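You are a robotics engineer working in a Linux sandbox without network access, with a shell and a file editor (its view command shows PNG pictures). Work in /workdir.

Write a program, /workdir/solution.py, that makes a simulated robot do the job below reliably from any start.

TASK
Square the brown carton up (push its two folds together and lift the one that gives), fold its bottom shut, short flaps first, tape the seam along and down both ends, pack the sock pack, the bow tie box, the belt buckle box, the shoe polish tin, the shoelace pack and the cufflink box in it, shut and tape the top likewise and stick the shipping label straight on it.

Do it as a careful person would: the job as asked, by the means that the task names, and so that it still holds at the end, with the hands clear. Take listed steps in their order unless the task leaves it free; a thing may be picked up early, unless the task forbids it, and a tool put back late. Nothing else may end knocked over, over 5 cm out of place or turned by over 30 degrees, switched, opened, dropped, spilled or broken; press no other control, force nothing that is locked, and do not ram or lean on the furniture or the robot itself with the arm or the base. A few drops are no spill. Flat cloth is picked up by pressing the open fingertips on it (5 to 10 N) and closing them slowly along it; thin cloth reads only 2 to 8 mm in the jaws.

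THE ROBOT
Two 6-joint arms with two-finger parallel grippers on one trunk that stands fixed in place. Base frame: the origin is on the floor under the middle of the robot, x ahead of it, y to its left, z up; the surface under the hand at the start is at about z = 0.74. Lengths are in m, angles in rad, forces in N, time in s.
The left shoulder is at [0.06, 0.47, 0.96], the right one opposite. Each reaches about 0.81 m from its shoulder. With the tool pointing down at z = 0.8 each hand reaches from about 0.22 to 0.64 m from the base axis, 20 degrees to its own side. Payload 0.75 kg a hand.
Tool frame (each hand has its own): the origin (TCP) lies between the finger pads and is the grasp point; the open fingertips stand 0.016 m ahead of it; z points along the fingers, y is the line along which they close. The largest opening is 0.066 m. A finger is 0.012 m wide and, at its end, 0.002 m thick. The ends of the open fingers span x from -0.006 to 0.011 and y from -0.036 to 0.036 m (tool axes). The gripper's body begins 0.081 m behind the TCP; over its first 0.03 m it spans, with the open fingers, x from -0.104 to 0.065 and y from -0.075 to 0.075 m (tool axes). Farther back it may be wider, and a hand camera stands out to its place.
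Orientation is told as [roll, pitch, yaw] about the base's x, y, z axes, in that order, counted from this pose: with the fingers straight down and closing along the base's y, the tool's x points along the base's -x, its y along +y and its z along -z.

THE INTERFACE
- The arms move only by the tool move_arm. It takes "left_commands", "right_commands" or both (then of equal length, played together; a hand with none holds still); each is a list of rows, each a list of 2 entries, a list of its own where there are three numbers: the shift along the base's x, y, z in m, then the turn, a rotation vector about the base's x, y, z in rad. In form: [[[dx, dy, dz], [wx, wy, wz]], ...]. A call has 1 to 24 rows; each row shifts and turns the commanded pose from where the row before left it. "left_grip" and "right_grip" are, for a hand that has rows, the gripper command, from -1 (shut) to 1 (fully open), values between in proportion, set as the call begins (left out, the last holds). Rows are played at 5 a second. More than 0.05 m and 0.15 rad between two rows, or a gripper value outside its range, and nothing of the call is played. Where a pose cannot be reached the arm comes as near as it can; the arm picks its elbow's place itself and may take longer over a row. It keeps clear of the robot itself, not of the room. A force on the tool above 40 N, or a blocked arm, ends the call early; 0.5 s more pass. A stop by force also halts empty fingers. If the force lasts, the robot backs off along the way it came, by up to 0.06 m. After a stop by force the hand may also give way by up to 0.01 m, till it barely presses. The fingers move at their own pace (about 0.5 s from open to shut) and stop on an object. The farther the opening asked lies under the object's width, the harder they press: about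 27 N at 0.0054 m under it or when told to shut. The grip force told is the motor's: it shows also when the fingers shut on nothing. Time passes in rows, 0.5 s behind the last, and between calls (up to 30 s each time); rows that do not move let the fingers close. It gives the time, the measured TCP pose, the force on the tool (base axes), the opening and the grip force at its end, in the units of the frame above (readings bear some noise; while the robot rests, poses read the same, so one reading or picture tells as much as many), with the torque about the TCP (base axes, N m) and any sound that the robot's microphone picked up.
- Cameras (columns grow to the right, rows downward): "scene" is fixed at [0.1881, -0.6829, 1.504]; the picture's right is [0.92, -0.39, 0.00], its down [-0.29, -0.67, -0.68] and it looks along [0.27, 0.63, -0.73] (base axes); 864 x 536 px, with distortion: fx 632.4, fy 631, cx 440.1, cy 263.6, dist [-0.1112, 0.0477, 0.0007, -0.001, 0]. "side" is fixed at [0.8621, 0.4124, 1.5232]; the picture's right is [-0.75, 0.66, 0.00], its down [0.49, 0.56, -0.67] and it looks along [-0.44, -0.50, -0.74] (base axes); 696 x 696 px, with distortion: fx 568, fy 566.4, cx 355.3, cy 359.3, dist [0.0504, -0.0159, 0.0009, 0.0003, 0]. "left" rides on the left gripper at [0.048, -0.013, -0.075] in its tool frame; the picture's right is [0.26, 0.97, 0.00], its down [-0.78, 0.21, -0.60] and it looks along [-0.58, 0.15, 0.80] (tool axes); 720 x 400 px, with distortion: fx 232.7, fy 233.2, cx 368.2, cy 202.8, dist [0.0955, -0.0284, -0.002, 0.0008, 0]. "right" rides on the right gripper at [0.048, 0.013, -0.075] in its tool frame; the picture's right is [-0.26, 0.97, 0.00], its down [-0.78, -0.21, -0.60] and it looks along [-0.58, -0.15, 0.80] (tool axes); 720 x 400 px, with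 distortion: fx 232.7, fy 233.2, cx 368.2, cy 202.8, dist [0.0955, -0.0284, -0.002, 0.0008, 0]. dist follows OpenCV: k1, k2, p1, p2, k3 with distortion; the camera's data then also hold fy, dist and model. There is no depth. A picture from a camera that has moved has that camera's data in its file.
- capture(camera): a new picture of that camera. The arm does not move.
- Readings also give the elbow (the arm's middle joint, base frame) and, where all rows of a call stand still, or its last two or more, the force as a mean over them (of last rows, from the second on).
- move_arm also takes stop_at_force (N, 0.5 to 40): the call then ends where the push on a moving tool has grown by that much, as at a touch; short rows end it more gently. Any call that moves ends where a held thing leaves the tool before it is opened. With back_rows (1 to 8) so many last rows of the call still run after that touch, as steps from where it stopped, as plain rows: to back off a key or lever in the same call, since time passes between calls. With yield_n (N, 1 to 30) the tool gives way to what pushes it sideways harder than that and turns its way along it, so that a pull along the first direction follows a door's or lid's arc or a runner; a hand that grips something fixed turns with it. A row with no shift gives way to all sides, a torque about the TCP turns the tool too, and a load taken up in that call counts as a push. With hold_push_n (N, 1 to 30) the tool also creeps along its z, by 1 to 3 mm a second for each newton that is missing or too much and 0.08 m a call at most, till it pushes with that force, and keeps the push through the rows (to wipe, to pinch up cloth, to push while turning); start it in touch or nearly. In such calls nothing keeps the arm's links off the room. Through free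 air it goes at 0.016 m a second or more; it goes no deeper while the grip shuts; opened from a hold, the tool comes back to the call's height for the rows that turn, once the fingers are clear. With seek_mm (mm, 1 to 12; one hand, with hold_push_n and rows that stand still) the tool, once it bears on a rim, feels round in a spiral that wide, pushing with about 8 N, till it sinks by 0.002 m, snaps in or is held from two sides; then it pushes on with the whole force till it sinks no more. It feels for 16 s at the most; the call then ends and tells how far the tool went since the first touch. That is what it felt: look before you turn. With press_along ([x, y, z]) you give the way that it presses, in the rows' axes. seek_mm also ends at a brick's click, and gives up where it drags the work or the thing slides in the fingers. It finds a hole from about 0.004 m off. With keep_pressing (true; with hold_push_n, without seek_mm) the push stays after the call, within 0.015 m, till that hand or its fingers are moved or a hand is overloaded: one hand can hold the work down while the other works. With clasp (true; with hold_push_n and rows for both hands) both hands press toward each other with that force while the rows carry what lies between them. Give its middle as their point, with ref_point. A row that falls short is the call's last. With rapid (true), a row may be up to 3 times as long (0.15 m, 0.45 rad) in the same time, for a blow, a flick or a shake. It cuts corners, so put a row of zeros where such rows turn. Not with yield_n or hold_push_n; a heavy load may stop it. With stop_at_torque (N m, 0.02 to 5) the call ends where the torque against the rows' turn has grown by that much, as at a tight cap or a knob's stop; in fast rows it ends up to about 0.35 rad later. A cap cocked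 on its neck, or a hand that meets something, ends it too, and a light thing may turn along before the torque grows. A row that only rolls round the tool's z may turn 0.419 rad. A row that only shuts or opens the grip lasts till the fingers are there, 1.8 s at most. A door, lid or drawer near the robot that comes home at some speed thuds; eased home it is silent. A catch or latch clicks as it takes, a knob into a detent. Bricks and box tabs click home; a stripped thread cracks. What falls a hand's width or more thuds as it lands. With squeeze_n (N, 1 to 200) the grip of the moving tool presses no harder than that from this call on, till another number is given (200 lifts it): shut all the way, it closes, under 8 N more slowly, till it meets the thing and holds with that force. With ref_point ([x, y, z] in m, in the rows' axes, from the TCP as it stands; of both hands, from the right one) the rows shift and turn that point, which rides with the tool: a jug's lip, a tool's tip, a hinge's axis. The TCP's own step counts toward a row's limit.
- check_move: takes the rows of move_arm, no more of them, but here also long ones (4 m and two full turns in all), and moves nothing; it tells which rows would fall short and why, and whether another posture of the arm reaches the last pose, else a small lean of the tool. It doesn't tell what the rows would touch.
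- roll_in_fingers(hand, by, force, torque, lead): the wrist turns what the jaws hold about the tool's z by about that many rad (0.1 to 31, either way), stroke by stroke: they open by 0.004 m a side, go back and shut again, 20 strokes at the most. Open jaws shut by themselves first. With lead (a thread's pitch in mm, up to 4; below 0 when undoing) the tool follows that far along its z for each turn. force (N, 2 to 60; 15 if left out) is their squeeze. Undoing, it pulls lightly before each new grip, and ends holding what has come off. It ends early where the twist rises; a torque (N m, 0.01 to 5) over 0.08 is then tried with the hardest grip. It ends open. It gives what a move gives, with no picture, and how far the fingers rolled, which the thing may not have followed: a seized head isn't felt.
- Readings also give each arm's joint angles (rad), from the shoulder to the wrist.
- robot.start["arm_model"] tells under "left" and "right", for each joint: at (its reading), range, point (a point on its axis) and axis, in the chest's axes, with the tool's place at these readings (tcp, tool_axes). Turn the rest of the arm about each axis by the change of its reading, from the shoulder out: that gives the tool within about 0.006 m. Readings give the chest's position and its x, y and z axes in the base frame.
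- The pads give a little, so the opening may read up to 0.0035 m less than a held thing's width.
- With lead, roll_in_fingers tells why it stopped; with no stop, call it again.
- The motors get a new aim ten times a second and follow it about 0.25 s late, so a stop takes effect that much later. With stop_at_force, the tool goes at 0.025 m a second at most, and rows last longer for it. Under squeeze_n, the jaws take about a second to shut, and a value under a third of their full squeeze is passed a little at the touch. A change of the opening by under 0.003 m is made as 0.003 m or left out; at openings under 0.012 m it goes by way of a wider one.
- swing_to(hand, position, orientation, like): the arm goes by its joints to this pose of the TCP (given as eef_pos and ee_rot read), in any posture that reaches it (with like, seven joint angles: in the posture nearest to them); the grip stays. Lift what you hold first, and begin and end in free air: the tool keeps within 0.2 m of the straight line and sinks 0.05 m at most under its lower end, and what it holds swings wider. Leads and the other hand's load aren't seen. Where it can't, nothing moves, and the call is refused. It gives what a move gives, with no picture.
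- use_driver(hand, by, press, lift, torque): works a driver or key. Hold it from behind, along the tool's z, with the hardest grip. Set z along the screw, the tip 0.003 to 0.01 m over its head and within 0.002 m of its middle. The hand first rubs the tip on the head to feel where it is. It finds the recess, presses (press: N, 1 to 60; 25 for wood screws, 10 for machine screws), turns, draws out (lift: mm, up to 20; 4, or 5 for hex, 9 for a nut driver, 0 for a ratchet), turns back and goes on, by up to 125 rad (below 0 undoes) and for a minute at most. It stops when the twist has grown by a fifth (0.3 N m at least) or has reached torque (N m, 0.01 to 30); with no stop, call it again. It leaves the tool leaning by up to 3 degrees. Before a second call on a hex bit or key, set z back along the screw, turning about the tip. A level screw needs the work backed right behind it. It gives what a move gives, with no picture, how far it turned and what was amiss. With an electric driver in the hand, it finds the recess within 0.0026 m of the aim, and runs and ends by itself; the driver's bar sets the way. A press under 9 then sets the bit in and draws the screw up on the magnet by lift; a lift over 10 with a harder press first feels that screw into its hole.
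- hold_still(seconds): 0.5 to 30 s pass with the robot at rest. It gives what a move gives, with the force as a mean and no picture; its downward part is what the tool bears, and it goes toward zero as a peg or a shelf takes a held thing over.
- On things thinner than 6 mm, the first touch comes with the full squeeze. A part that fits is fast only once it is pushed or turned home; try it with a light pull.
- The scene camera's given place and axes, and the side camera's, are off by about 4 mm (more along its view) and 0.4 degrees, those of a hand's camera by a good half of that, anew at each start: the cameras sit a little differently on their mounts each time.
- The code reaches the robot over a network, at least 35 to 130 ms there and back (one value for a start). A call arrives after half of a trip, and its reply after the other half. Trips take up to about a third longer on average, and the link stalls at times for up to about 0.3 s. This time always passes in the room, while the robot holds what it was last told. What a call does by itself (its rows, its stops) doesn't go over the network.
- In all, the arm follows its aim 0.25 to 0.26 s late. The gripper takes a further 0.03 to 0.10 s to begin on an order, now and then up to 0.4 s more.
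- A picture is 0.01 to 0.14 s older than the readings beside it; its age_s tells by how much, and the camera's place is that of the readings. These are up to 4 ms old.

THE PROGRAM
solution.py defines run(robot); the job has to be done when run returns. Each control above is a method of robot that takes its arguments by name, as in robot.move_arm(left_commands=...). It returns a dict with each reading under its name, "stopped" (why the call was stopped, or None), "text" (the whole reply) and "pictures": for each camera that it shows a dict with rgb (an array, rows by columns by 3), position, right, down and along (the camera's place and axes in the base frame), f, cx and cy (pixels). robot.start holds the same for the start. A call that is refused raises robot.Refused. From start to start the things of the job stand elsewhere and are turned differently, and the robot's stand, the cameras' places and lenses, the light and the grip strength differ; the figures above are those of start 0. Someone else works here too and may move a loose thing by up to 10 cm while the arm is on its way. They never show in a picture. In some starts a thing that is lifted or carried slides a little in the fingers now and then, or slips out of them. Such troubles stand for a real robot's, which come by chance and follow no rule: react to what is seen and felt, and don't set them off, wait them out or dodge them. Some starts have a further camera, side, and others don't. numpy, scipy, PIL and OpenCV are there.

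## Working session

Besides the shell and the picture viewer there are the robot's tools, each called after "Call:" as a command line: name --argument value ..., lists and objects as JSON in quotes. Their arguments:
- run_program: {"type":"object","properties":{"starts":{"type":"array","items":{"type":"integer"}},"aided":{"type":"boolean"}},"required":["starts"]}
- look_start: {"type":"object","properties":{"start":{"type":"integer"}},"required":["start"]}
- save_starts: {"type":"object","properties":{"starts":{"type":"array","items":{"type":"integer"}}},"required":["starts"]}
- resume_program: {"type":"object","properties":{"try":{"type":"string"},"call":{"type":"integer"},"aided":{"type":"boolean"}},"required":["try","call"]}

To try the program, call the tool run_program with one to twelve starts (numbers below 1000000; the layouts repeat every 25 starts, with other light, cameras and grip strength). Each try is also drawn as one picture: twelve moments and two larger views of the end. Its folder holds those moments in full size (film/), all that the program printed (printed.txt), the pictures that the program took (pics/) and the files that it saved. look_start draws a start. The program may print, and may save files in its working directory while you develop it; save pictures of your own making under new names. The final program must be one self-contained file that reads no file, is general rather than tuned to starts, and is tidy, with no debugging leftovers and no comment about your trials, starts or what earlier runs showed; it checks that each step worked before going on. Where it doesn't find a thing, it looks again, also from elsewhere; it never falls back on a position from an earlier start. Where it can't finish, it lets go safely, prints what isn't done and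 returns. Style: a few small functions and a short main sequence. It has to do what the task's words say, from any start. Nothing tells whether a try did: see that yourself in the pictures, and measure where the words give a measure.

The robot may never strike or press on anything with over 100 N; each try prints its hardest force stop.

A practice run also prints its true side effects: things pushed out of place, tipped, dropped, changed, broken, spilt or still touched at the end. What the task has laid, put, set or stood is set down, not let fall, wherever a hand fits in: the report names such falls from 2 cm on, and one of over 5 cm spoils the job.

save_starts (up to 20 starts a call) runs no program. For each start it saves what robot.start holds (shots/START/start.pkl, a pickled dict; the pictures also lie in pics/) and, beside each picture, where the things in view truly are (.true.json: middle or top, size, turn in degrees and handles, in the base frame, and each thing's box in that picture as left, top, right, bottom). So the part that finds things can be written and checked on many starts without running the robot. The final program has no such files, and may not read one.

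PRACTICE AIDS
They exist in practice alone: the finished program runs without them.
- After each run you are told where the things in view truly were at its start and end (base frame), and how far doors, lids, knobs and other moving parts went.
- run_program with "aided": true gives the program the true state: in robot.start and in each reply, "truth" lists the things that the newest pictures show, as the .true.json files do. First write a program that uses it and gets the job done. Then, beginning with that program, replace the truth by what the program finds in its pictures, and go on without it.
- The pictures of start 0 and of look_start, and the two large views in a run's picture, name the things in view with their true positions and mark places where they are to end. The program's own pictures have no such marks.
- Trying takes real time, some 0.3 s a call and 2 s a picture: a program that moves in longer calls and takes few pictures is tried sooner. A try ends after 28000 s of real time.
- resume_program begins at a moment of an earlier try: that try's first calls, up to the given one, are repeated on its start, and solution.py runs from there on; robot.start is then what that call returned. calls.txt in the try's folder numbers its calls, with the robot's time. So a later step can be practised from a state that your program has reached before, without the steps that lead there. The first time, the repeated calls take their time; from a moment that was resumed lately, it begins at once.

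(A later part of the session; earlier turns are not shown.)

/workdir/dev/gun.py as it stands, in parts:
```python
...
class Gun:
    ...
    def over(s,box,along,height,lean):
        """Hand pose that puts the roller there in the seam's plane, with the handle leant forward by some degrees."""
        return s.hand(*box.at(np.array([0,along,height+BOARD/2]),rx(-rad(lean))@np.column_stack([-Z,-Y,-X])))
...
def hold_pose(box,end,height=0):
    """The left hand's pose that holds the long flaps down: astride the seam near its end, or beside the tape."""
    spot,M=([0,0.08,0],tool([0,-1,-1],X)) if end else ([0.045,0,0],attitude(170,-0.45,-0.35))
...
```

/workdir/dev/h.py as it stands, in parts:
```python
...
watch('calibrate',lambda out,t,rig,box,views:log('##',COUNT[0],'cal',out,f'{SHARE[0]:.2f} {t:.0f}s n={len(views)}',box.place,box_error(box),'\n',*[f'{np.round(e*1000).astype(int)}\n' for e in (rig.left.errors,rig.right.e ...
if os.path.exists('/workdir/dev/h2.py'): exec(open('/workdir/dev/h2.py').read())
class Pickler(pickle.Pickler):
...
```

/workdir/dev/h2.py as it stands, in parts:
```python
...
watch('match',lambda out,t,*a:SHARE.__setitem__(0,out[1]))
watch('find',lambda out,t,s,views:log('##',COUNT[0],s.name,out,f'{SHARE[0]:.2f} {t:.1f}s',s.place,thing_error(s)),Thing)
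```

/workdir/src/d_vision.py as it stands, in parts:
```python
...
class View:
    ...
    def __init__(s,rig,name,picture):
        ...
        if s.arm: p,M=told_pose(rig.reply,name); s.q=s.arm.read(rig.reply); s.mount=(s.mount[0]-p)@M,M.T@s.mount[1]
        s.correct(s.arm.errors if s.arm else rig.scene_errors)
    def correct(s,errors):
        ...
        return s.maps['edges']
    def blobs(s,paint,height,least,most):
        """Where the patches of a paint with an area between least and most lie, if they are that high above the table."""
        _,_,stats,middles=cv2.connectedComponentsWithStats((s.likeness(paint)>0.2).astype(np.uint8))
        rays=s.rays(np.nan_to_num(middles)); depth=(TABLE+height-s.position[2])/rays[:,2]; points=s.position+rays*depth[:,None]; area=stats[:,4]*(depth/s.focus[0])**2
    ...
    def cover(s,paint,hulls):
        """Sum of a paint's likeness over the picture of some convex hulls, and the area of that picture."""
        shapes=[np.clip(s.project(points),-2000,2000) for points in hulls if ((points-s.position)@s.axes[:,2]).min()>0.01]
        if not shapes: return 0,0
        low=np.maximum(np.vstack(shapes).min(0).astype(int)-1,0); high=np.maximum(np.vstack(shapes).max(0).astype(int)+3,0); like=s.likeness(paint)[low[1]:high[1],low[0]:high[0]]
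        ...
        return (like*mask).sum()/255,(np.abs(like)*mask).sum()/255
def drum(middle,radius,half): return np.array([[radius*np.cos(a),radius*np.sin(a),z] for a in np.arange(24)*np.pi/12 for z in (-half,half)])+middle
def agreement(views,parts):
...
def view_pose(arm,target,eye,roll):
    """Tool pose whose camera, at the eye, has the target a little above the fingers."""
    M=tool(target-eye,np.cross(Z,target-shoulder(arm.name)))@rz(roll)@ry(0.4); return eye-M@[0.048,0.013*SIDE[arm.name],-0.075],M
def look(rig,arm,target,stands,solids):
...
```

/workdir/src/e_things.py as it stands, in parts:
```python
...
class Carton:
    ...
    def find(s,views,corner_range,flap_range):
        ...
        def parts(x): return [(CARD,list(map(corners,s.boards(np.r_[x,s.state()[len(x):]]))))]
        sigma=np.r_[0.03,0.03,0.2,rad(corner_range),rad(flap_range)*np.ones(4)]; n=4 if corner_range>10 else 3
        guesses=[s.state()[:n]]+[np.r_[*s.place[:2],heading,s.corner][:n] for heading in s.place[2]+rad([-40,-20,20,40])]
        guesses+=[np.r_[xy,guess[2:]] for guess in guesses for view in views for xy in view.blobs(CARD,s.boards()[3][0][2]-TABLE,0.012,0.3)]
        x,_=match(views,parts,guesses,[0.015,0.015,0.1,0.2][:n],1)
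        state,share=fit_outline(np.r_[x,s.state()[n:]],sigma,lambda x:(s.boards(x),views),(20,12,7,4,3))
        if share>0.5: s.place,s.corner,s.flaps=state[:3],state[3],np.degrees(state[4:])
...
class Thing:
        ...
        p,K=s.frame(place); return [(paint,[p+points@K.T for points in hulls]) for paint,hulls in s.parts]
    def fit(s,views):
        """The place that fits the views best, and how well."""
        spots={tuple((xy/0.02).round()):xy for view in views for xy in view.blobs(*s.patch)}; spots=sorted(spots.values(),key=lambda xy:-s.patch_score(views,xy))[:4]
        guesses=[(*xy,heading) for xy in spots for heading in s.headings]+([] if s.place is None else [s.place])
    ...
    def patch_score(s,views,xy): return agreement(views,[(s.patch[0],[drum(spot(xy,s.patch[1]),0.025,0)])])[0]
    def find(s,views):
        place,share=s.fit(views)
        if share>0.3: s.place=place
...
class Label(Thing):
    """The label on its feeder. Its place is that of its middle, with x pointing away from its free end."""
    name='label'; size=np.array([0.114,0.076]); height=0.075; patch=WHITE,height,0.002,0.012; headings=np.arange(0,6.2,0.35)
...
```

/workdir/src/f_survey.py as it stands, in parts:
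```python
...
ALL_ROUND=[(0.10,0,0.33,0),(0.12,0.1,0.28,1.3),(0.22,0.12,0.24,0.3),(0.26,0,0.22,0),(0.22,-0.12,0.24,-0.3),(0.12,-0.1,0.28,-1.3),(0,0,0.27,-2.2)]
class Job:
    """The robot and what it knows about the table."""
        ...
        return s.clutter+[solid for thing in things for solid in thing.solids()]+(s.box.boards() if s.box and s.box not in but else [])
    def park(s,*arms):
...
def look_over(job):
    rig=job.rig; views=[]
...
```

View /workdir/v/m.png

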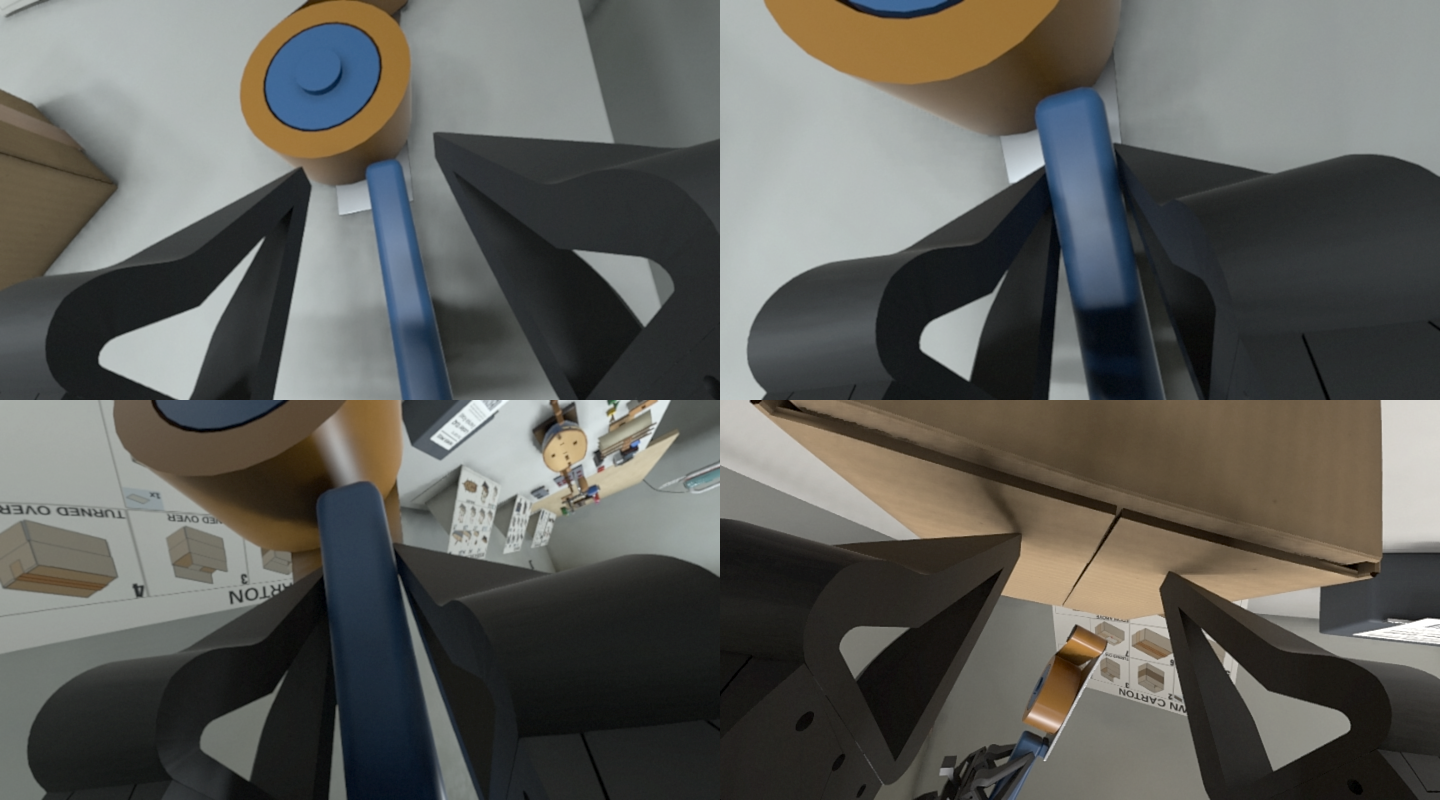

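```bash
cd /workdir; python3 - <<'E'
exec(open('/workdir/sub.py').read())
sub('d',"rz(roll)@ry(0.4)","rz(roll)@ry(0.3)")
sub('d',"""    def blobs(s,paint""","""    def mask(s,hulls):
        \"\"\"The picture of some convex hulls, and the slices of the whole picture that it covers.\"\"\"
        shapes=[np.clip(s.project(points),-2000,2000) for points in hulls if ((points-s.position)@s.axes[:,2]).min()>0.01] or [np.full((3,2),-9.)]
        low=np.clip(np.vstack(shapes).min(0).astype(int)-1,0,s.size-1); high=np.clip(np.vstack(shapes).max(0).astype(int)+3,low+1,s.size); mask=np.zeros((high-low)[::-1],np.uint8)
        for shape in shapes: cv2.fillConvexPoly(mask,cv2.convexHull(((shape-low)*16).astype(np.int32)),255,cv2.LINE_AA,4)
        return mask/np.float32(255),np.s_[low[1]:high[1],low[0]:high[0]]
    def ignore(s,solids):
        \"\"\"From now on, leave out the pixels in which these solids show.\"\"\"
        mask,window=s.mask(map(corners,solids)); s.heed=np.ones(s.size[::-1],np.float32); s.heed[window]-=mask
    def blobs(s,paint""")
sub('d',"(s.likeness(paint)>0.2)","(s.likeness(paint)*s.heed>0.2)")
s=open('src/d_vision.py').read(); a=s.index("        shapes=[np.clip(s.project(points),-2000,2000) for points in hulls if ((points-s.position)@s.axes[:,2]).min()>0.01]\n"); b=s.index("def drum(")
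open('src/d_vision.py','w').write(s[:a]+"        mask,window=s.mask(hulls); like=s.likeness(paint)[window]*s.heed[window]*mask; return like.sum(),np.abs(like).sum()\n"+s[b:])
sub('d',"s.correct(s.arm.errors if s.arm else rig.scene_errors)","s.correct(s.arm.errors if s.arm else rig.scene_errors); s.heed=np.ones(s.size[::-1],np.float32)")
sub('e',"""        x,_=match(views,parts,guesses,[0.015,0.015,0.1,0.2][:n],1)
        state,share=fit_outline(np.r_[x,s.state()[n:]],sigma""","""        for view in views: view.ignore([])
        state=np.r_[match(views,parts,guesses,[0.015,0.015,0.1,0.2][:n],1)[0],s.state()[n:]]
        for k in range(4,8):
            changes=np.arange(-1,1.1,0.25)*rad(flap_range); scores=[agreement(views,parts(state+np.eye(8)[k]*change))[0]-300*abs(change) for change in changes]
            state[k]+=changes[np.argmax(scores)]
        sigma[4:]=rad(min(flap_range,8)); state,share=fit_outline(state,sigma""")
sub('e',"sigma=np.r_[0.03,0.03,0.2,rad(corner_range),rad(flap_range)*np.ones(4)]; n=4 if corner_range>10 else 3","n=4 if corner_range>10 else 3")
sub('e',"sigma[4:]=rad(min(flap_range,8)); state","sigma=np.r_[0.02,0.02,0.1,rad([min(corner_range,8)]+[min(flap_range,8)]*4)]; state")
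sub('e',"""    def fit(s,views):
        \"\"\"The place that fits the views best, and how well.\"\"\"
""","""    def fit(s,views):
        \"\"\"The place that fits the views best, and how well.\"\"\"
""")
sub('e',"""    def find(s,views):
        place,share""","""    def find(s,views,others):
        for view in views: view.ignore(others)
        place,share""")
sub('f',"if not thing.find(views): raise","if not thing.find(views,job.large(thing)): raise")
sub('f',"""    def park(s,*arms):""","""    def large(s,but):
        \"\"\"The solids that may hide a thing or be taken for it.\"\"\"
        return s.box.boards()+(s.label.solids() if s.label.place is not None and but is not s.label else [])
    def look_at_box(s,corner_range=4,flap_range=10,hands=SIDE):
        \"\"\"Find the carton again, if need be from more sides.\"\"\"
        target=spot(s.box.place,s.box.rim()*0.7 if s.box.upright else 0.08*np.sin(s.box.corner)); views=[]
        for stands in ([(0.27,0.12,0.25,0),(0.27,-0.12,0.25,0)],[(0.18,0,0.33,0),(0.35,0,0.2,0)]):
            for hand in hands: views+=look(s.rig,s.rig.arms[hand],target,stands,s.around()); s.park(s.rig.arms[hand])
            views.append(s.rig.shoot('scene'))
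            if s.box.find(views,corner_range,flap_range): return
            corner_range*=3; flap_range*=2
        raise Trouble('the carton does not look as it should')
    def look_for(s,thing,arm):
        \"\"\"Find a thing again from where the hand is, and failing that from further places; tells how far it has moved.\"\"\"
        before=thing.place; views=[s.rig.shoot(arm.name),s.rig.shoot('scene')]
        for dx,dy in ((0,0),(0,0.15),(0,-0.15),(-0.1,0),(0.1,0),(0,0.3),(0,-0.3)):
            if thing.find(views,s.large(thing)): return norm(thing.place[:2]-before[:2])+(len(views)>2)
            views+=look(s.rig,arm,spot(before)+[dx,dy,0],SPYING,s.around())
        raise Trouble(f'the {thing.name} is lost')
    def park(s,*arms):""")
sub('f',"class Job:","SPYING=[(0.04,0.06,0.32,0),(0.06,-0.06,0.32,1.2)]\nclass Job:")
sub('f',"[(0.45,0.05),(0.55,0.25),(0.35,0.3),(0.45,0.55)]","[(0.38,0),(0.58,0.05),(0.58,0.25),(0.38,0.2),(0.38,0.4),(0.58,0.45)]")
sub('f',"[(0.05,0.07,0.32,0),(0.12,-0.09,0.3,0)],job.around()","SPYING,job.around()")
sub('f',"[(0.45,-0.5)]","[(0.5,-0.55)]")
sub('dev/h2.py',"lambda out,t,s,views:log","lambda out,t,s,views,*a:log")
E
cat > src/g_goods.py <<'E'
SECTION='Handling the goods'
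LEAN=rad(24)
def opening(width): return float(min(1,2*width/0.066-1))
def back_off(pose,far): return pose[0]-pose[1][:,2]*far,pose[1]
def grasp(good,foot,K,lean):
    """Hand pose that holds a good by its upper half; foot is the middle of its underside, K its axes."""
    M=K@ry(-lean)@DOWN; return foot+K@Z*(good.size[2]-0.007)-M@[0.001,0,0.009],M
def grasp_room(arm,good,place,spin,lean,stacked): return room_for(arm,grasp(good,spot(place),rz(place[2]+spin),lean),stacked,opening(good.size[1]+0.016))
def grasps(arm,good,place,leans,stacked):
    """Room, spin and lean of the grasps of a good at that place, the roomiest first."""
    spins=np.arange(0,6.28,np.pi/6 if good.round else np.pi/2 if good.size[0]<0.055 else np.pi)
    return sorted([(grasp_room(arm,good,place,spin,lean,stacked)-0.005*abs(lean-LEAN),spin,lean) for lean in leans for spin in spins],reverse=True)
def slide(rig,arm,start,goal,solids):
    """Press a fingertip on the top of something and draw it along; the fingers' backs grip well. Tells whether it could."""
    stacked=stack(solids); choices=[]
    for lean in rad([20,30,40,50]):
        for M in [rz(heading)@ry(-lean)@DOWN@rz(roll) for heading in np.arange(0,6.28,np.pi/8) for roll in rad([80,-80])]:
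            ends=[poke(point,Z,M) for point in (start,goal)]; choices.append((min(room_for(arm,pose,stacked,-1) for pose in ends)-0.01*abs(lean-0.6),ends))
    for room,(first,last) in sorted(choices,key=lambda choice:-choice[0]):
        if room<-0.004: break
        try: q=posture(arm,[raised(arm,first,0.05),first,last,raised(arm,last,0.05)])
        except Unreachable: continue
        travel(rig,arm,q,solids,-1); rig.steer(**{arm.name:[up(first,0.02),up(first,0.006)]}); points=np.linspace(first[0],last[0],2+int(norm(goal-start)/0.025))
        rig.servo(**{arm.name:[((point,first[1]),-5*Z,Z) for point in [points[0],*points]]}); arm.relax(); rig.go(**{arm.name:[up(last,0.01),raised(arm,last,0.05)]})
        return True
    return False
def free_up(job,arm,good,leans):
    """Slide a good the shortest free way to where it can be grasped."""
    solids=job.around(good); stacked=stack(solids); top=spot(good.place,good.size[2]); ways=[rz(heading)@X for heading in np.arange(0,6.28,np.pi/8)]
    for far in np.arange(0.015,0.25,0.015):
        ways=[way for way in ways if job.edge+0.04<(top+way*far)[0]<0.64 and footing(good.solids(good.place+way*far)[0],solids)>0.004]
        for room,*way in sorted([(grasps(arm,good,good.place+way*far,leans,stacked)[0][0],*way) for way in ways],reverse=True):
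            if room>0.006 and slide(job.rig,arm,top,top+np.array(way)*far,solids): good.place=good.place+np.array(way)*far; return
    raise Trouble(f'there is no room to grasp the {good.name}')
def grasp_way(arm,good,spin,lean):
    """From where the hand's camera sees a good, down on to it, and up with it."""
    pose=grasp(good,spot(good.place),rz(good.place[2]+spin),lean); return [back_off(pose,0.09),raised(arm,pose,0.03),pose,raised(arm,pose,0.07)]
def plan_grasp(job,arm,good,leans):
    for room,spin,lean in grasps(arm,good,good.place,leans,stack(job.around(good))):
        if room<-0.003: break
        try: return posture(arm,grasp_way(arm,good,spin,lean)),spin,lean
        except Unreachable: continue
def holding(rig,arm,good): return abs(rig.width(arm)+0.002-good.size[1])<0.009
def take(job,arm,good,leans):
    """Pick a good up from the table; returns the lean of the grasp."""
    rig=job.rig
    for _ in range(7):
        plan=plan_grasp(job,arm,good,leans)
        if not plan: free_up(job,arm,good,leans); job.look_for(good,arm); continue
        q,spin,lean=plan; heading=good.place[2]; travel(rig,arm,q,job.around(),opening(good.size[1]+0.016)); moved=job.look_for(good,arm)
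        turned=0 if good.round else wrap(good.place[2]-heading,np.pi/2 if good.size[0]<0.06 else np.pi); spin+=heading+turned-good.place[2]
        if moved>0.012 or abs(turned)>0.2: continue
        way=grasp_way(arm,good,spin,lean); rig.steer(**{arm.name:way[1:3]}); rig.settle(arm); rig.grip(arm,-1); arm.relax()
        if holding(rig,arm,good) and rig.go(**{arm.name:way[3]}) and holding(rig,arm,good):
            arm.held=np.array([[*ry(lean)@[x*(good.size[0]/2-0.015),0,good.size[2]/2-0.007]+Z*0.009,0.026] for x in (-1,0,1)]); return lean
        rig.grip(arm,opening(good.size[1]+0.016)); rig.go(**{arm.name:way[0]}); job.look_for(good,arm)
    raise Trouble(f'the {good.name} could not be picked up')
def set_down(job,arm,good,way):
    """Bring the held good down a way, let it go and come back; tells whether it was held to the end."""
    rig=job.rig; travel(rig,arm,way,job.around(good))
    held=holding(rig,arm,good); arm.let_go()
    if held:
        rig.steer(**{arm.name:way[1:]}); held=holding(rig,arm,good); rig.grip(arm,opening(good.size[1]+0.014)); arm.relax(); rig.go(0.02,**{arm.name:way[-2::-1]})
    return held
def free_place(job,arm,good,zone):
    """The nearest place outside the zone at which a good has room and can be grasped again, with its length along the grasp."""
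    solids=job.around(good,job.box)+zone; stacked=stack(job.around(good,job.box)+Carton(BENCH,True,True).boards()); grid=np.mgrid[job.edge+0.04:0.63:0.015,-0.1:0.6:0.015].reshape(2,-1).T
    grid=grid[gaps(np.array([[*spot(xy,0.003),good.size[1]/2+0.012] for xy in grid]),stack(solids)).min(1)>0]; places=[]
    for xy in grid[np.argsort(norm(grid-good.place[:2]))][:400]:
        away=np.arctan2(*(xy-shoulder(arm.name)[:2])[::-1])
        for place in [np.r_[xy,away+turn] for turn in rad([0,-25,25,-50,50,-80,80])]:
            room=min(footing(good.solids(place)[0],solids)-0.008,0.012)
            if room>0.002: places.append((min(room,grasp_room(arm,good,place,0,LEAN,stacked))-0.02*norm(xy-good.place[:2])-0.002*abs(place[2]-away),place))
        if len(places)>150: break
    if not places or max(room for room,_ in places)<-0.008: raise Trouble(f'there is no room to put the {good.name} aside')
    return max(places,key=lambda entry:entry[0])[1]
def clear(job,zone):
    """Put aside the goods that lie in a zone."""
    arm=job.rig.left; leans=rad([24,12,36,48])
    for _ in range(14):
        inside=[good for good in job.goods if footing(good.solids()[0],zone)<0]
        if not inside: return job.park(arm)
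        good=max(inside,key=lambda good:min(grasps(arm,good,good.place,leans,stack(job.around(good)))[0][0],0.003)+0.001*good.size[0])
        place=free_place(job,arm,good,zone); lean=take(job,arm,good,leans); pose=grasp(good,spot(place),rz(place[2]),lean)
        if set_down(job,arm,good,[back_off(pose,0.09),raised(arm,pose,0.03),up(pose,0.001)]): good.place=place
        job.look_for(good,arm)
    raise Trouble('the goods could not be put out of the way')
def stow_way(arm,box,good,level):
    """The way down on to a good's stack in the middle of the carton, where the short flaps do not sweep."""
    K=rz(box.place[2]); tilted=K@ry(-good.row*good.tilt)@rz(-np.pi/2); edge=spot(box.place,level)+K@X*good.row*(0.036-good.size[1]/2)
    pose=grasp(good,edge+tilted@Y*good.row*good.size[1]/2,tilted,LEAN); top=box.rim()+FLAP+0.02-level
    return [raised(arm,pose,top),raised(arm,pose,top/2),up(pose,0.025),up(pose,0.002)]
def pack(job):
    arm=job.rig.left; levels={-1:0.009,1:0.009}
    while job.goods:
        good=job.goods[0]
        for _ in range(3):
            take(job,arm,good,[LEAN])
            if set_down(job,arm,good,stow_way(arm,job.box,good,levels[good.row])): break
            job.look_for(good,arm)
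        else: raise Trouble(f'the {good.name} keeps slipping')
        levels[good.row]+=good.size[2]; job.goods.remove(good); job.rig.shoot('left')
    job.look_at_box()
E
cat > src/h_square.py <<'E'
SECTION='Squaring the carton and turning it'
NOTE='Where both hands can work on the upright carton, where it is stood up, and where it is laid down.'
BENCH=np.array([0.385,-0.07,rad(55)]); STOOD=np.array([0.385,-0.11,rad(15)]); LYING=np.array([0.43,-0.08,rad(10)])
def area(place,low,high): middle,_,half=block([*low,0],[*high,0.1]); return spot(place)+rz(place[2])@middle,rz(place[2]),half
def squaring_area(place):
    """What the flat carton at a place, the left hand at its fold and the overbent wall sweep."""
    return area(place,[-0.145,-0.205],[0.145,0.28])
def squaring_place(job):
    """The place nearest to the flat carton's at which both hands reach their folds and nothing fixed is in the way."""
    here=job.box.place; fixed=job.around(job.box,*job.goods); low,high=np.array([0.37,-0.225,rad(-6)]),np.array([0.47,0,rad(14)])
    places=[np.clip(here,low-slack,high+slack)+[dx,dy,turn] for slack in (0,np.array([0.015,0.015,0.07])) for dx in np.arange(0,-0.1,-0.015) for dy in (0,0.02,-0.02) for turn in (0,-0.1,0.1)]
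    for place in sorted(places,key=lambda place:norm((place-here)*[1,1,0.15])):
        if place[0]>0.35 and footing(squaring_area(place),fixed)>0.01: return place
    raise Trouble('there is no room to square the carton')
def make_room(job):
    """Put the goods out of the way and draw the flat carton to where it can be squared."""
    box=job.box; goal=squaring_place(job); zone=[area(place,[-0.145,-0.205],[0.145,0.22]) for place in np.linspace(box.place,goal,4)]
    clear(job,zone+[squaring_area(goal),area(BENCH,[-0.12,-0.155],[0.12,0.155]),area(LYING,[-0.16,-0.15],[0.09,0.15])])
    for _ in range(7):
        pulls=[[spot(place,0.011)+rz(place[2])@Y*0.135*end for place in (box.place,goal)] for end in (1,-1)]
        start,end=max(pulls,key=lambda pull:norm(pull[1]-pull[0])+5*(pull[1]-pull[0])@(pull[0]-spot(box.place,0.011))*(norm(pull[1]-pull[0])>0.012))
        if norm(end-start)<0.012: return
        if not slide(job.rig,job.rig.right,start,end,job.around(box)): break
        box.place[:2]+=(end-start)[:2]/2; job.look_at_box(0.1,0.1,['right'])
    raise Trouble('the flat carton could not be drawn into reach')
def fold_hand(place,hand,y,z,tilt):
    """Pose with a fingertip at a point beside the flat carton's middle; of the open right hand it is the outer one."""
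    K=rz(place[2]); M=K@rx(rad(tilt)*SIDE[hand])@DOWN; return spot(place)+K@[0,y,z]-M@[0.002,-0.033*(hand=='right'),0.016],M
def push_open(job,poke_height):
    """Push the two folds together, follow the right one up and over, and bend the walls so far that they spring back square."""
    rig=job.rig; left,right=rig.left,rig.right; place=job.box.place; K=rz(place[2]); wedge=fold_hand(place,'left',0.208,-0.001,27)
    def fold(angle): return np.array([0,-0.035-SHORT*np.cos(rad(angle)),SHORT*np.sin(rad(angle))])
    def arc(angle): return fold_hand(place,'right',fold(angle)[1],fold(angle)[2]+0.001-0.004*min(angle/60,1),np.interp(angle,[100,135],[8,18]))
    near={'left':fold_hand(place,'left',0.217,0.006,27),'right':fold_hand(place,'right',-0.217,poke_height+0.002,8)}
    travel(rig,left,[raised(left,near['left'],0.08),near['left']],job.around(),-1); travel(rig,right,[up(near['right'],0.08),*map(arc,range(0,136,15))],job.around(),1)
    rig.go(**near); rig.settle(left,right,within=0.001); rig.go(0.005,left=wedge,right=fold_hand(place,'right',-0.205,poke_height,8)); left.way[:]=0
    for force,angle in ((10,2),(22,2),(22,5),(22,10),(16,20),(10,35),(6,50),(4,65),(3,74)):
        right.push=force*K@unit(0.205*Y-fold(angle)); left.push=-0.9*right.push*[1,1,0]-Z
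        if not rig.go(0.01,left=[wedge]*3,right=up(arc(angle),(poke_height-0.007)*(angle<15))): break
    else:
        right.push=K@[0,2,-5]; left.relax(); rig.go(0.01,left=up(wedge,0.002),right=arc(78)); rig.go(left=[fold_hand(place,'left',0.255,0.1,30),fold_hand(place,'left',0.33,0.17,30)]); job.park(left)
        rig.go(0.01,right=list(map(arc,(84,90,100,110,120,130,135)))); rig.wait(20); rig.go(0.01,right=list(map(arc,(130,120,110,100,90))))
    left.relax(); right.relax(); p,M=right.pose(); rig.go(0.01,right=[(p,M),(p+K@[0,-0.04,0.05],M)])
    job.box.place=place+[*(K@Y*0.085)[:2],0]; job.box.corner=np.pi/2
def square(job):
    box=job.box
    for poke_height in (0.007,0.01,0.005,0.007):
        push_open(job,poke_height); job.look_at_box(90,1)
        if box.corner>rad(70): return
    raise Trouble('the carton would not open')
def stand_up(job):
    """Pinch the upper flap of the lying carton and swing it upright."""
    rig=job.rig; right=rig.right; box=job.box; half=SHORT/2+BOARD; hinge=np.array([-TALL/2,-np.cos(box.corner)*SHORT/2,half-BOARD/2])
    def pinch(part):
        tilt=part*np.pi/2; place=box.place+(STOOD-box.place)*part; K=rz(place[2])@ry(tilt); F=K@ry(rad(20)*np.sin(tilt)**2*min(1,9*(1-part)))
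        middle=spot(place,half*np.cos(tilt)+(box.rim()-TALL/2)*np.sin(tilt)+0.012*min(10*part,10*(1-part),1)); return middle+K@hinge+F@[-0.05,-0.01,0],F@tool(rz(rad(25))@X,-Z)
    way=[pinch(k/18) for k in range(19)]; travel(rig,right,[back_off(way[0],0.08)]+way,job.around(),0); rig.go(right=way[0]); rig.settle(right)
    if rig.grip(right,-1)>0.0008: rig.go(right=way[1:]); rig.settle(right,within=0.003); box.upright=True; box.place=STOOD.copy()
    rig.grip(right,0); rig.go(right=raised(right,back_off(right.pose(),0.055),0)); job.look_at_box(8,20)
def upright(job):
    for _ in range(3):
        if not job.box.upright: stand_up(job)
    if not job.box.upright: raise Trouble('the carton could not be stood up')
def clasp_step(hand,state,gap=0,force=0):
    """Pose, push and normal of a shut hand whose tip presses on an end wall.
    The state is the point midway between the two tips, the carton's heading and how far the hands have rolled with it."""
    K=rz(state[3]); normal=-SIDE[hand]*K@Y; lean,dip,roll=rad([54,65,115] if hand=='left' else [45,35,65]); z=-normal*np.cos(lean)+np.sin(lean)*K@ry(dip+state[4])@X
    return poke(state[:3]+normal*(LONG/2+BOARD+gap),normal,tool(z,np.cross(normal,z))@rz(roll)),-normal*force,normal
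def lay_down(job):
    """Lift the carton between two fingertips near one long wall, so that it swings on to the other, and set it down."""
    rig=job.rig; box=job.box; start=np.r_[box.at(np.array([-0.068,0,-0.06]))[0],box.place[2],0]; lifted=start+[0,0,0.05,0,0.25]
    arc=[np.r_[spot(LYING,0.2*np.cos(angle))+rz(LYING[2])@X*(0.2*np.sin(angle)-0.135),LYING[2],0.8] for angle in rad([19,25,31,37,41])]
    way=[*np.linspace(start,lifted,4),*np.linspace(lifted,arc[0]+[-0.02,0,0.03,0,0],7)[1:],*arc]
    for hand,arm in rig.arms.items(): travel(rig,arm,[clasp_step(hand,start,0.035)[0]]+[clasp_step(hand,state)[0] for state in way],job.around(),-1)
    rig.steer(**{hand:[clasp_step(hand,start,gap)[0] for gap in (0.02,0.008,0.004)] for hand in SIDE}); steps=[(start,0,2.5)]+[(state,0,5) for state in way]
    rig.servo(left=[clasp_step('left',*step)[:2] for step in steps],right=[clasp_step('right',*step) for step in steps])
    rig.left.relax(); rig.right.relax(); rig.go(0.01,**{hand:clasp_step(hand,way[-1],0.035)[0] for hand in SIDE})
    job.box=Carton(LYING,sealed=True); job.look_at_box(1,20)
E
cat > src/i_flaps.py <<'E'
SECTION='Folding the flaps'
NOTE='The force (N) that a fingertip needs to bend a flap.'
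CREASE={'long':5.5,'short':4.0}
def on_flap(box,out,angle,M,face=1):
    """Fingertip pose on the flap of the wall that faces `out`, on its outer or inner face, and the way to push it."""
    tilt=rad(angle); normal=face*(np.sin(tilt)*Z+np.cos(tilt)*out); hinge=out*[SHORT+BOARD,LONG+BOARD,0]/2-Z*0.004*abs(out[1])
    point=hinge+np.interp(angle,[0,90,130],[0.064,0.052,0.045])*(np.cos(tilt)*Z-np.sin(tilt)*out)+normal*BOARD/2
    return box.at(*poke(point,normal,M)),-rz(box.place[2])@normal
def flap_step(box,kind,hand,angle,effort=0):
    """Pose and push of one hand while both bend a pair of flaps."""
    def by_angle(*values): return np.interp(angle,[0,90,160],values)
    if kind=='long': M=attitude(170,-0.7,-0.42) if hand=='left' else attitude(-10,0.55,0.3)
    else: M=attitude(90,0,-by_angle(0.45,0.25,-0.06)) if hand=='left' else attitude(-90,by_angle(0.45,0.1,0),by_angle(0.3,0.25,-0.04))
    pose,way=on_flap(box,-SIDE[hand]*(X if kind=='long' else Y),angle,M); return pose,way*effort*CREASE[kind]
def fold(job,kind,rest,deepest):
    """Bend a pair of flaps from their rest to an angle, a hand on each, and let them spring back."""
    rig=job.rig; box=job.box; first=rest-(25 if kind=='long' else 35); angles=np.r_[rest+np.array([-18,-11,-4,4]),np.linspace(rest+12,deepest,round((deepest-rest)/10))]
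    for hand,arm in rig.arms.items():
        way=[flap_step(box,kind,hand,angle)[0] for angle in np.linspace(first,deepest,12)]; travel(rig,arm,[raised(arm,way[0],0.05)]+way,job.around(),1 if (hand,kind)==('left','short') else -1)
    rig.go(**{hand:flap_step(box,kind,hand,first)[0] for hand in SIDE})
    rig.servo(**{hand:[flap_step(box,kind,hand,angle,np.interp(angle-rest,[-4,12,22],[0,0.7,1])) for angle in angles] for hand in SIDE}); rig.wait(4)
    rig.left.relax(); rig.right.relax(); back={hand:[flap_step(box,kind,hand,angle)[0] for angle in np.arange(deepest-12,deepest*0.4,-15)] for hand in SIDE}
    rig.go(0.012,**{hand:way+[raised(rig.arms[hand],way[-1],0.06)] for hand,way in back.items()}); box.flaps[int(kind=='short')::2]=0.58*deepest
def flap_pinch(box,angle,lift=0):
    """The right hand's pose that pinches the nearer long flap from above."""
    bent=ry(rad(angle)); return box.at(bent@Z*(0.055+lift)-X*(SHORT+BOARD)/2,bent@attitude(-90,0,0.35))
def carry_and_spread(job):
    """Carry the open carton by a flap to where both hands can work on it, and bend its long flaps outward."""
    rig=job.rig; left,right=rig.left,rig.right; box=job.box; there=Carton(BENCH,True,box.sealed); near,far=box.flaps[::2]; shift=BENCH-box.place; shift[2]=wrap(shift[2],np.pi)
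    way=[flap_pinch(box,near,0.06),flap_pinch(box,near)]+[up(flap_pinch(Carton(box.place+shift*part,True,box.sealed),near),0.012) for part in np.linspace(0,1,7)]+[flap_pinch(there,near)]
    travel(rig,right,way+[flap_pinch(there,-40)],job.around(),0); rig.go(right=way[1]); rig.settle(right)
    if rig.grip(right,-1)>0.0008:
        rig.go(0.012,right=way[2:]); rig.settle(right); box.place=BENCH.copy()
        def inside(angle): return on_flap(box,X,angle,attitude(-90,-0.3,-0.5),-1)
        travel(rig,left,[raised(left,inside(far+35)[0],0.05)]+[inside(angle)[0] for angle in (far+35,0,-40)],job.around(),-1); rig.go(0.012,left=[inside(far+35)[0],inside(far+15)[0]])
        steps=list(zip(np.linspace(near,-40,6),np.linspace(far,-40,6),[0,2,3.2,3.7,4.1,4.5]))
        rig.servo(left=[(inside(angle)[0],inside(angle)[1]*force) for _,angle,force in steps],right=[(flap_pinch(box,angle),-inside(0)[1]*force) for angle,_,force in steps])
        left.relax(); right.relax(); rig.go(left=[inside(angle)[0] for angle in (-30,-20,0,15)],right=[flap_pinch(box,angle) for angle in (-32,-25,-21,-21)]); box.flaps[::2]=-18
    rig.grip(right,0); rig.go(left=raised(left,left.pose(),0.05),right=back_off(right.pose(),0.06))
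def set_up(job):
    box=job.box
    for _ in range(3):
        carry_and_spread(job); job.look_at_box(6,20)
        if norm((box.place-BENCH)*[1,1,0.15])<0.025 and box.flaps[::2].max()<-7: return
    raise Trouble('the carton could not be set up for folding')
def shut_flaps(job):
    """Fold the short flaps, so far that they stay flat, and then the long ones."""
    box=job.box
    for _ in range(3):
        fold(job,'short',0,160); job.look_at_box(6,10); fold(job,'long',box.flaps[::2].min(),90); job.look_at_box(4,60)
        if box.flaps[::2].min()>38: return
        set_up(job)
    raise Trouble('the flaps would not fold shut')
E
cat > src/j_tape.py <<'E'
SECTION='Taping'
ROLLER=0.011; END=LONG/2+BOARD
class Seat:
    """How the gun sits in the right hand: turned about the line of the jaws, and slid along and across its handle.
    Points of the held gun are given from the middle of its roller."""
    def __init__(s,arm,slip=(0,0,0)):
        s.slip=np.array(slip); s.grip=np.array([-0.188+slip[1],0.034,-0.003+slip[2]]); s.M=ry(-rad(37)-slip[0])@DOWN@rz(np.pi); s.arm=arm
    def hand(s,p,G): return p+G@s.grip,G@s.M
    def in_tool(s,points): return (points-s.grip)@s.M
    def load(s):
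        """Tell the arm what it now holds."""
        spheres=np.array([[0,0,0,.03],[-.103,.059,0,.06],[-.045,.025,0,.035],[-.24,.034,0,.016],[-.285,.034,0,.016]])
        s.arm.held=np.column_stack([s.in_tool(spheres[:,:3]),spheres[:,3]]); s.arm.lever=s.in_tool(np.zeros(3)); s.arm.load=s.in_tool(np.array([-0.11,0.045,0])),3.0; return s
    def over(s,box,along,height,lean):
        """Hand pose that puts the roller there in the seam's plane, with the handle leant forward by some degrees."""
        return s.hand(*box.at(np.array([0,along,height+BOARD/2]),rx(-rad(lean))@np.column_stack([-Z,-Y,-X])))
def measure_seat(rig):
    views=[rig.shoot(name) for name in ('scene',*SIDE)]; p,M=rig.at(rig.right); parts=Gun.parts+[(ORANGE,[drum(Gun.roller,ROLLER+0.001,0.024)])]
    def model(slip):
        seat=Seat(rig.right,slip); return [(paint,[p+seat.in_tool(points-Gun.roller)@M.T for points in hulls]) for paint,hulls in parts]
    slip,share=match(views,model,[(turn,0,0) for turn in np.arange(-0.2,0.6,0.1)],[0.05,0.003,0.003])
    if share<0.3 or rig.width(rig.right)<0.012: raise Trouble('the tape gun has slipped from the hand')
    return Seat(rig.right,slip).load()
def gun_way(arm,gun,place,heights):
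    """Poses that hold the lying gun by its handle, nose up above the table, and the joints for the first of them."""
    p,K=gun.frame(place); p,M=Seat(arm).hand(p+K@gun.roller,K)
    for turn in rad([0,4,-4,7,-7,10,-10,14,-14]):
        way=[(p+Z*height,rz(turn)@rv(-4.5*max(height,0)*K@Y)@M) for height in heights]
        try: return way,posture(arm,way,lambda path:np.abs(path[:,[3,5]]).max()<2.92 and path[:,4].min()>0.16)
        except Unreachable: continue
    raise Unreachable('the tape gun is out of reach')
def take_gun(job):
    rig=job.rig; right=rig.right; gun=job.gun
    for _ in range(4):
        travel(rig,right,gun_way(right,gun,gun.place,(0.06,0,0.08))[1],job.around(),0.6)
        if job.look_for(gun,right)>0.015: continue
        way,_=gun_way(right,gun,gun.place,(0.06,0,0.08)); rig.go(0.01,right=way[1]); rig.settle(right)
        if 0.015<rig.grip(right,-1)<0.026 and Seat(right).load() and rig.go(0.012,right=way[2]) and rig.width(right)>0.015: return
        right.let_go(); rig.grip(right,0.6); rig.go(right=way[0])
    raise Trouble('the tape gun could not be picked up')
def put_gun(job):
    rig=job.rig; right=rig.right; Seat(right).load(); way,q=gun_way(right,job.gun,job.home,(0.09,0.004,-0.002,0.06))
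    travel(rig,right,q,job.around(job.gun)); rig.go(0.012,right=way[1]); right.let_go(); rig.go(0.01,right=way[2]); rig.grip(right,0.6); rig.go(right=way[3])
    job.gun.place=job.home; job.look_for(job.gun,right)
def hold_pose(box,astride,height=0):
    """The left hand's pose that holds the long flaps down: astride the seam near its end, or beside the tape."""
    point,M=([0,0.08,0],tool([0,-1,-1],X)) if astride else ([0.045,0,0],attitude(170,-0.45,-0.35))
    return box.at(*poke(point+Z*(height+BOARD/2),Z,M))
def hold_down(job,astride):
    rig=job.rig; box=job.box; top=0.075 if astride else 0.04; travel(rig,rig.left,[hold_pose(box,astride,top),hold_pose(box,astride)],job.around(job.gun),1 if astride else -1)
    rig.servo(left=[(hold_pose(box,astride,height),-Z*astride*np.interp(height,[0,0.04,0.055],[11,7,0])) for height in np.arange(top-0.02,0,-0.015)])
    rig.servo(left=[(hold_pose(box,astride),-14*Z,Z)]*2); box.flaps[::2]=90
def lay_tape(job):
    """Roll one strip up the far end wall, along the seam and down the near end wall, and snap it off there."""
    rig=job.rig; left,right=rig.left,rig.right; box=job.box; ahead=rz(box.place[2])@Y; seat=Seat(right)
    def at(*where): return seat.over(box,*where)
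    def roll(astride,*steps): return rig.servo(right=steps,left=[(hold_pose(box,astride),-14*Z-0.8*ahead*(ahead@step[1]),Z) for step in steps])
    travel(rig,right,[at(-END-0.03,0.03,-8),at(-END-0.03,-0.06,-8),at(-END,ROLLER,-8),at(0,ROLLER,0),at(END,ROLLER,63),at(END+0.03,-0.06,63)],job.around(job.gun))
    seat=measure_seat(rig); rig.steer(right=[at(-END-0.03,-0.02,-8),at(-END-0.03,-0.058,-8),at(-END-0.02,-0.058,-8)]); shut=rig.width(right)
    for reach in np.arange(-END-0.016,-END+0.03,0.004):
        roll(True,(at(reach,-0.058,-8),np.interp(reach+END,[-0.012,0],[0,4])*ahead))
        if rig.width(right)-shut>0.00025: break
    roll(True,*[(at(reach+0.001*k,height,-8),np.interp(height,[0,0.012],[4,0])*ahead) for k,height in enumerate(np.linspace(-0.047,0.019,7))])
    right.relax(); roll(True,*[(at(reach+0.011,0.019,-8),NO_PUSH)]*2); right.relax()
    roll(True,*[(at(along,ROLLER,np.interp(along,[-0.12,0],[-8,0])),-6*Z,Z) for along in np.r_[reach+0.011,np.linspace(reach+0.011,0.03,9)]])
    left.relax(); rig.go(left=hold_pose(box,True,0.05)); job.park(left)
    rig.servo(right=[(at(along,ROLLER,np.interp(along,[0.04,0.115],[0,63])),-5*Z,Z) for along in np.linspace(0.045,END-0.008,6)])
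    hold_down(job,False); right.bias=np.zeros(6)
    roll(False,(at(END+0.002,ROLLER,63),-3*Z),(at(END+0.012,0.008,63),NO_PUSH),(at(END+0.017,-0.004,63),NO_PUSH)); right.bias=np.zeros(6)
    roll(False,*[(at(END+ROLLER,height,63),-6*ahead,ahead) for height in (-0.004,-0.006,-0.018,-0.031,-0.044,-0.058)])
    right.relax(); left.push=-14*Z; p,M=at(END+0.04,-0.055,63); rig.go(0.012,left=left.pose(),right=(p,M)); rig.go(right=(p+rz(box.place[2])@[-0.11,0.01,0.02],M))
    left.relax(); rig.go(left=hold_pose(box,False,0.05)); job.park(left)
def tape_gaps(job):
    """How much of the seam and of the two end walls below it shows no tape."""
    rig=job.rig; box=job.box; views=[]
    for arm,end,stands in ((rig.left,1,[(0.17,0,0.17,0),(0.1,0.08,0.2,0)]),(rig.right,-1,[(0.06,-0.17,0.17,0),(0.14,-0.1,0.2,0)])):
        views+=look(rig,arm,box.at(np.array([0,end*END,-0.01]))[0],stands,job.around()); job.park(arm)
    return 0
def tape(job):
    job.home=job.gun.place
    for _ in range(3):
        hold_down(job,True); job.look_at_box(2,2,['right']); take_gun(job); job.home=job.gun.place; lay_tape(job); put_gun(job); job.look_at_box(2,10)
        if tape_gaps(job)<0.01: return
    raise Trouble('the tape does not cover the seam and both ends')
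E
cat > src/k_label.py <<'E'
SECTION='The label'
PINCH=0.014; BESIDE=0.042
def label_grasp(label,spin,flip,pitch,back=0,lift=0):
    """The left hand's pose at the label's free end, or some way back from it."""
    p,K=label.frame(); M=K@ry(pitch)@rz(spin)@tool(X,flip*Z); return p+K@[PINCH-label.size[0]/2-back,0,label.height+lift]-M@TIP,M
def label_lay(box,spin,flip,slope,back=0):
    """The left hand's pose while the label's far end rests in its place beside the seam and the label has that slope."""
    free=(Label.size[0]-PINCH)*0.985; M=rz(-np.pi/2)@ry(rad(31)/np.cos(spin)**0.5)@rz(spin)@tool(X,flip*Z)
    tip=np.array([BESIDE,free*np.cos(rad(slope))-Label.size[0]/2+back,BOARD/2+0.003+free*np.sin(rad(slope))+0.3*back]); return box.at(tip-M@TIP,M)
def take_label(job):
    """Draw the label off its feeder; returns the spin and the flip of the grasp."""
    rig=job.rig; left=rig.left; label=job.label
    for _ in range(4):
        job.park(left); label.find(look(rig,left,spot(label.place,label.height),SPYING,job.around()),job.box.boards()); stacked=stack(job.around(label))
        def way(*grip): return [label_grasp(label,*grip,*step) for step in ((0.04,0),(0.02,0),(0,0),(0.01,0.002),(0.04,0.012),(0.07,0.06),(0.08,0.12))]
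        def merit(grip): return min(room_for(left,pose,stacked,-0.3) for pose in way(*grip)[::2])-0.01*abs(grip[0])-0.01*grip[2]
        grip=max([(spin,flip,pitch) for spin in rad(np.arange(-60,61,15)) for flip in (1,-1) for pitch in rad([18,28,38])],key=merit)
        if merit(grip)<-0.015: raise Trouble('there is no room to take the label')
        poses=way(*grip); travel(rig,left,poses,job.around(),-0.3); rig.settle(left); rig.steer(left=poses[1:3]); rig.settle(left); rig.grip(left,-1); rig.go(0.01,left=poses[3:])
        left.held=np.array([[*rz(-grip[0]*grip[1]).T@[0,0,0],0.01]]); left.held=np.array([[0,0,0.05,0.045],[0,-0.02*grip[1],0.09,0.045]]); rig.shoot('left'); rig.shoot('scene')
        return grip[:2]
def press_label(job,points):
    """Dab the label on at some points given from its middle."""
    for x,y in points:
        pose=job.box.at(*poke(np.array([BESIDE+x,y,BOARD/2]),Z,attitude(0,0.55,0.15)))
        job.rig.steer(right=[up(pose,0.012)]); job.rig.right.push=-6*Z; job.rig.go(right=[pose,pose]); yield
        job.rig.right.push=NO_PUSH; job.rig.go(right=up(pose,0.012))
def dab_pose(box,x,y,height=0): return box.at(*poke(np.array([BESIDE+x,y,BOARD/2+height]),Z,attitude(0,0.55,0.15)))
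def dab(job,x,y):
    """Press the right fingertips on the label at a point given from its middle."""
    rig=job.rig; rig.right.push=NO_PUSH; rig.go(right=up(rig.right.pose(),0.012)); rig.steer(right=[dab_pose(job.box,x,y,0.01)])
    rig.right.push=-7*Z; rig.go(right=[dab_pose(job.box,x,y)]*3)
def stick_label(job):
    rig=job.rig; left,right=rig.left,rig.right; box=job.box; grip=take_label(job); way=[label_lay(box,*grip,slope) for slope in (42,32,22,12,7)]
    travel(rig,left,[up(way[0],0.03)]+way,job.around(job.label)); rig.settle(left); rig.steer(left=way); left.let_go()
    travel(rig,right,[dab_pose(box,0,-0.045,0.04),dab_pose(box,0,-0.045),dab_pose(box,0,0.05)],job.around(job.label),-1); dab(job,0,-0.045); dab(job,0,-0.02)
    rig.grip(left,-0.75); left.relax(); rig.go(0.005,left=[label_lay(box,*grip,7,0.06),up(label_lay(box,*grip,7,0.06),0.04)]); job.park(left)
    for y in np.linspace(-0.046,0.046,5):
        for x in (-0.024,0,0.024): dab(job,x,y)
    right.relax(); rig.go(right=up(right.pose(),0.05)); job.look_at_box(1,1)
E
python3 - <<'E'
s=open('/workdir/src/k_label.py').read(); a=s.index('def press_label'); b=s.index('def dab_pose'); s=s[:a]+s[b:]
s=s.replace("left.held=np.array([[*rz(-grip[0]*grip[1]).T@[0,0,0],0.01]]); ",""); open('/workdir/src/k_label.py','w').write(s)
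E
cat > src/z_main.py <<'E'
STEPS=[('find the things',survey),('make room',make_room),('square the carton',square),('stand it on its top flaps',upright),('set it up',set_up),
       ('fold its bottom shut',shut_flaps),('tape its bottom',tape),('lay it down',lay_down),('stand it on its bottom',upright),('set it up',set_up),
       ('pack the goods',pack),('fold its top shut',shut_flaps),('tape its top',tape),('stick the label on',stick_label)]
E
cat > dev/dry2.py <<'E'
"""whole job with an ideal robot and perfect sight on the layouts given"""
exec(open('/workdir/dev/fake.py').read())
import warnings
THINGS=pickle.load(open('/workdir/dev/guns.pkl','rb'))
def setup(k):
    robot=Fake(k); job=Job(robot); robot.rig=job.rig; T=truth0(k); c=T['brown carton']; h=rad(c['yaw']+90); job.box=Carton([*(np.array(c['centre'])-rz(h)@Y*0.085)[:2],h]); job.box.corner=FLAT
    job.gun,job.label,job.goods=Gun(),Label(),shopping_list(); o,yaw=THINGS[k][:2]; job.gun.place=np.r_[(np.array(o)-rz(yaw)@Gun.roller)[:2],yaw]
    t=T['shipping label']; job.label.place=np.r_[t['centre'][:2],rad(t['yaw']+90)]
    for g in job.goods: t=T[g.name]; g.place=np.r_[t['centre'][:2],rad(t['yaw'])]
    sail=min((t['centre'] for f in glob.glob(f'shots/{k}/pics/*.true.json') for t in json.load(open(f))['things'] if t['name']=='small sail'),key=lambda c:c[1]); o=np.array([sail[0]-.355,sail[1]-.381,0]); job.edge=0.235+o[0]
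    job.clutter=[block(np.array(a)+o,np.array(b)+o) for a,b in [([.32,.35,.74],[.39,.52,.81]),([.475,.34,.74],[.505,.49,.83]),([.45,.58,.74],[.58,1,.85]),([.29,.61,.74],[.39,1,.78])]]
    return robot,job
class Blank:
    def __init__(s,name): s.name=name
def ideal(robot,job):
    global measure_seat,holding,slide,tape_gaps
    Rig.shoot=lambda s,name:Blank(name); Carton.find=lambda s,*a:True; Thing.find=lambda s,*a:True; measure_seat=lambda rig:Seat(rig.right,(0.15,-0.005,0)).load(); holding=lambda *a:True
    def width(s,arm):
        f=sys._getframe(1); names=[f.f_code.co_name,f.f_back.f_code.co_name]
        if 'lay_tape' in names: robot.pry=getattr(robot,'pry',0)+0.00006; return 0.02+robot.pry
        return 0.02 if 'take_gun' in names else 0.002
    Rig.width=width
    def slide2(rig,arm,start,goal,solids):
        ok=slide0(rig,arm,start,goal,solids); NOTES.append('slide' if arm.name=='left' else 'drag')
        if ok and arm.name=='right':
            b=job.box; c=spot(b.place,0.011); e=start-c; other=c-e; u=unit(goal-other); b.place=np.r_[(goal-u*0.135)[:2]-(goal-start)[:2]/2,wrap(np.arctan2(-u[0],u[1]),np.pi)]
        return ok
    slide=slide2
slide0=slide; NOTES=[]; fp0=free_place
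def free_place(*a): NOTES.append('aside'); return fp0(*a)
if __name__=='__main__':
    last=int(os.environ.get('LAST',99))
    for k in map(int,sys.argv[1:] or range(25)):
        robot,job=setup(k); ideal(robot,job); NOTES.clear(); t=time.time(); out='ok'; job.park()
        for n,(name,step) in list(enumerate(STEPS))[1:last+1]:
            try: step(job)
            except Trouble as e: out=f'{n} {name}: {e} @'+'>'.join(f.name for f in traceback.extract_tb(e.__traceback__)[1:5]); break
            if n==1: cv2.imwrite(f'/tmp/off/plan{k}.png',plan_view(job,[squaring_area(job.box.place),area(BENCH,[-0.12,-0.155],[0.12,0.155])]))
        print(k,out,{n:NOTES.count(n) for n in set(NOTES)},robot.n,f'{time.time()-t:.0f}s',flush=True)
E
./mk; python3 -c "
import pickle; print(pickle.load(open('dev/guns.pkl','rb'))[24])"; python3 dev/dry2.py 24
```

```text
(array([ 0.58560798, -0.47317997,  0.769     ]), np.float64(0.09719559310362028), np.float64(0.24659315078761596))
24 1 make room: there is no room to grasp the shoelace pack @make_room>clear>take>free_up {'aside': 1} 4 0s
```

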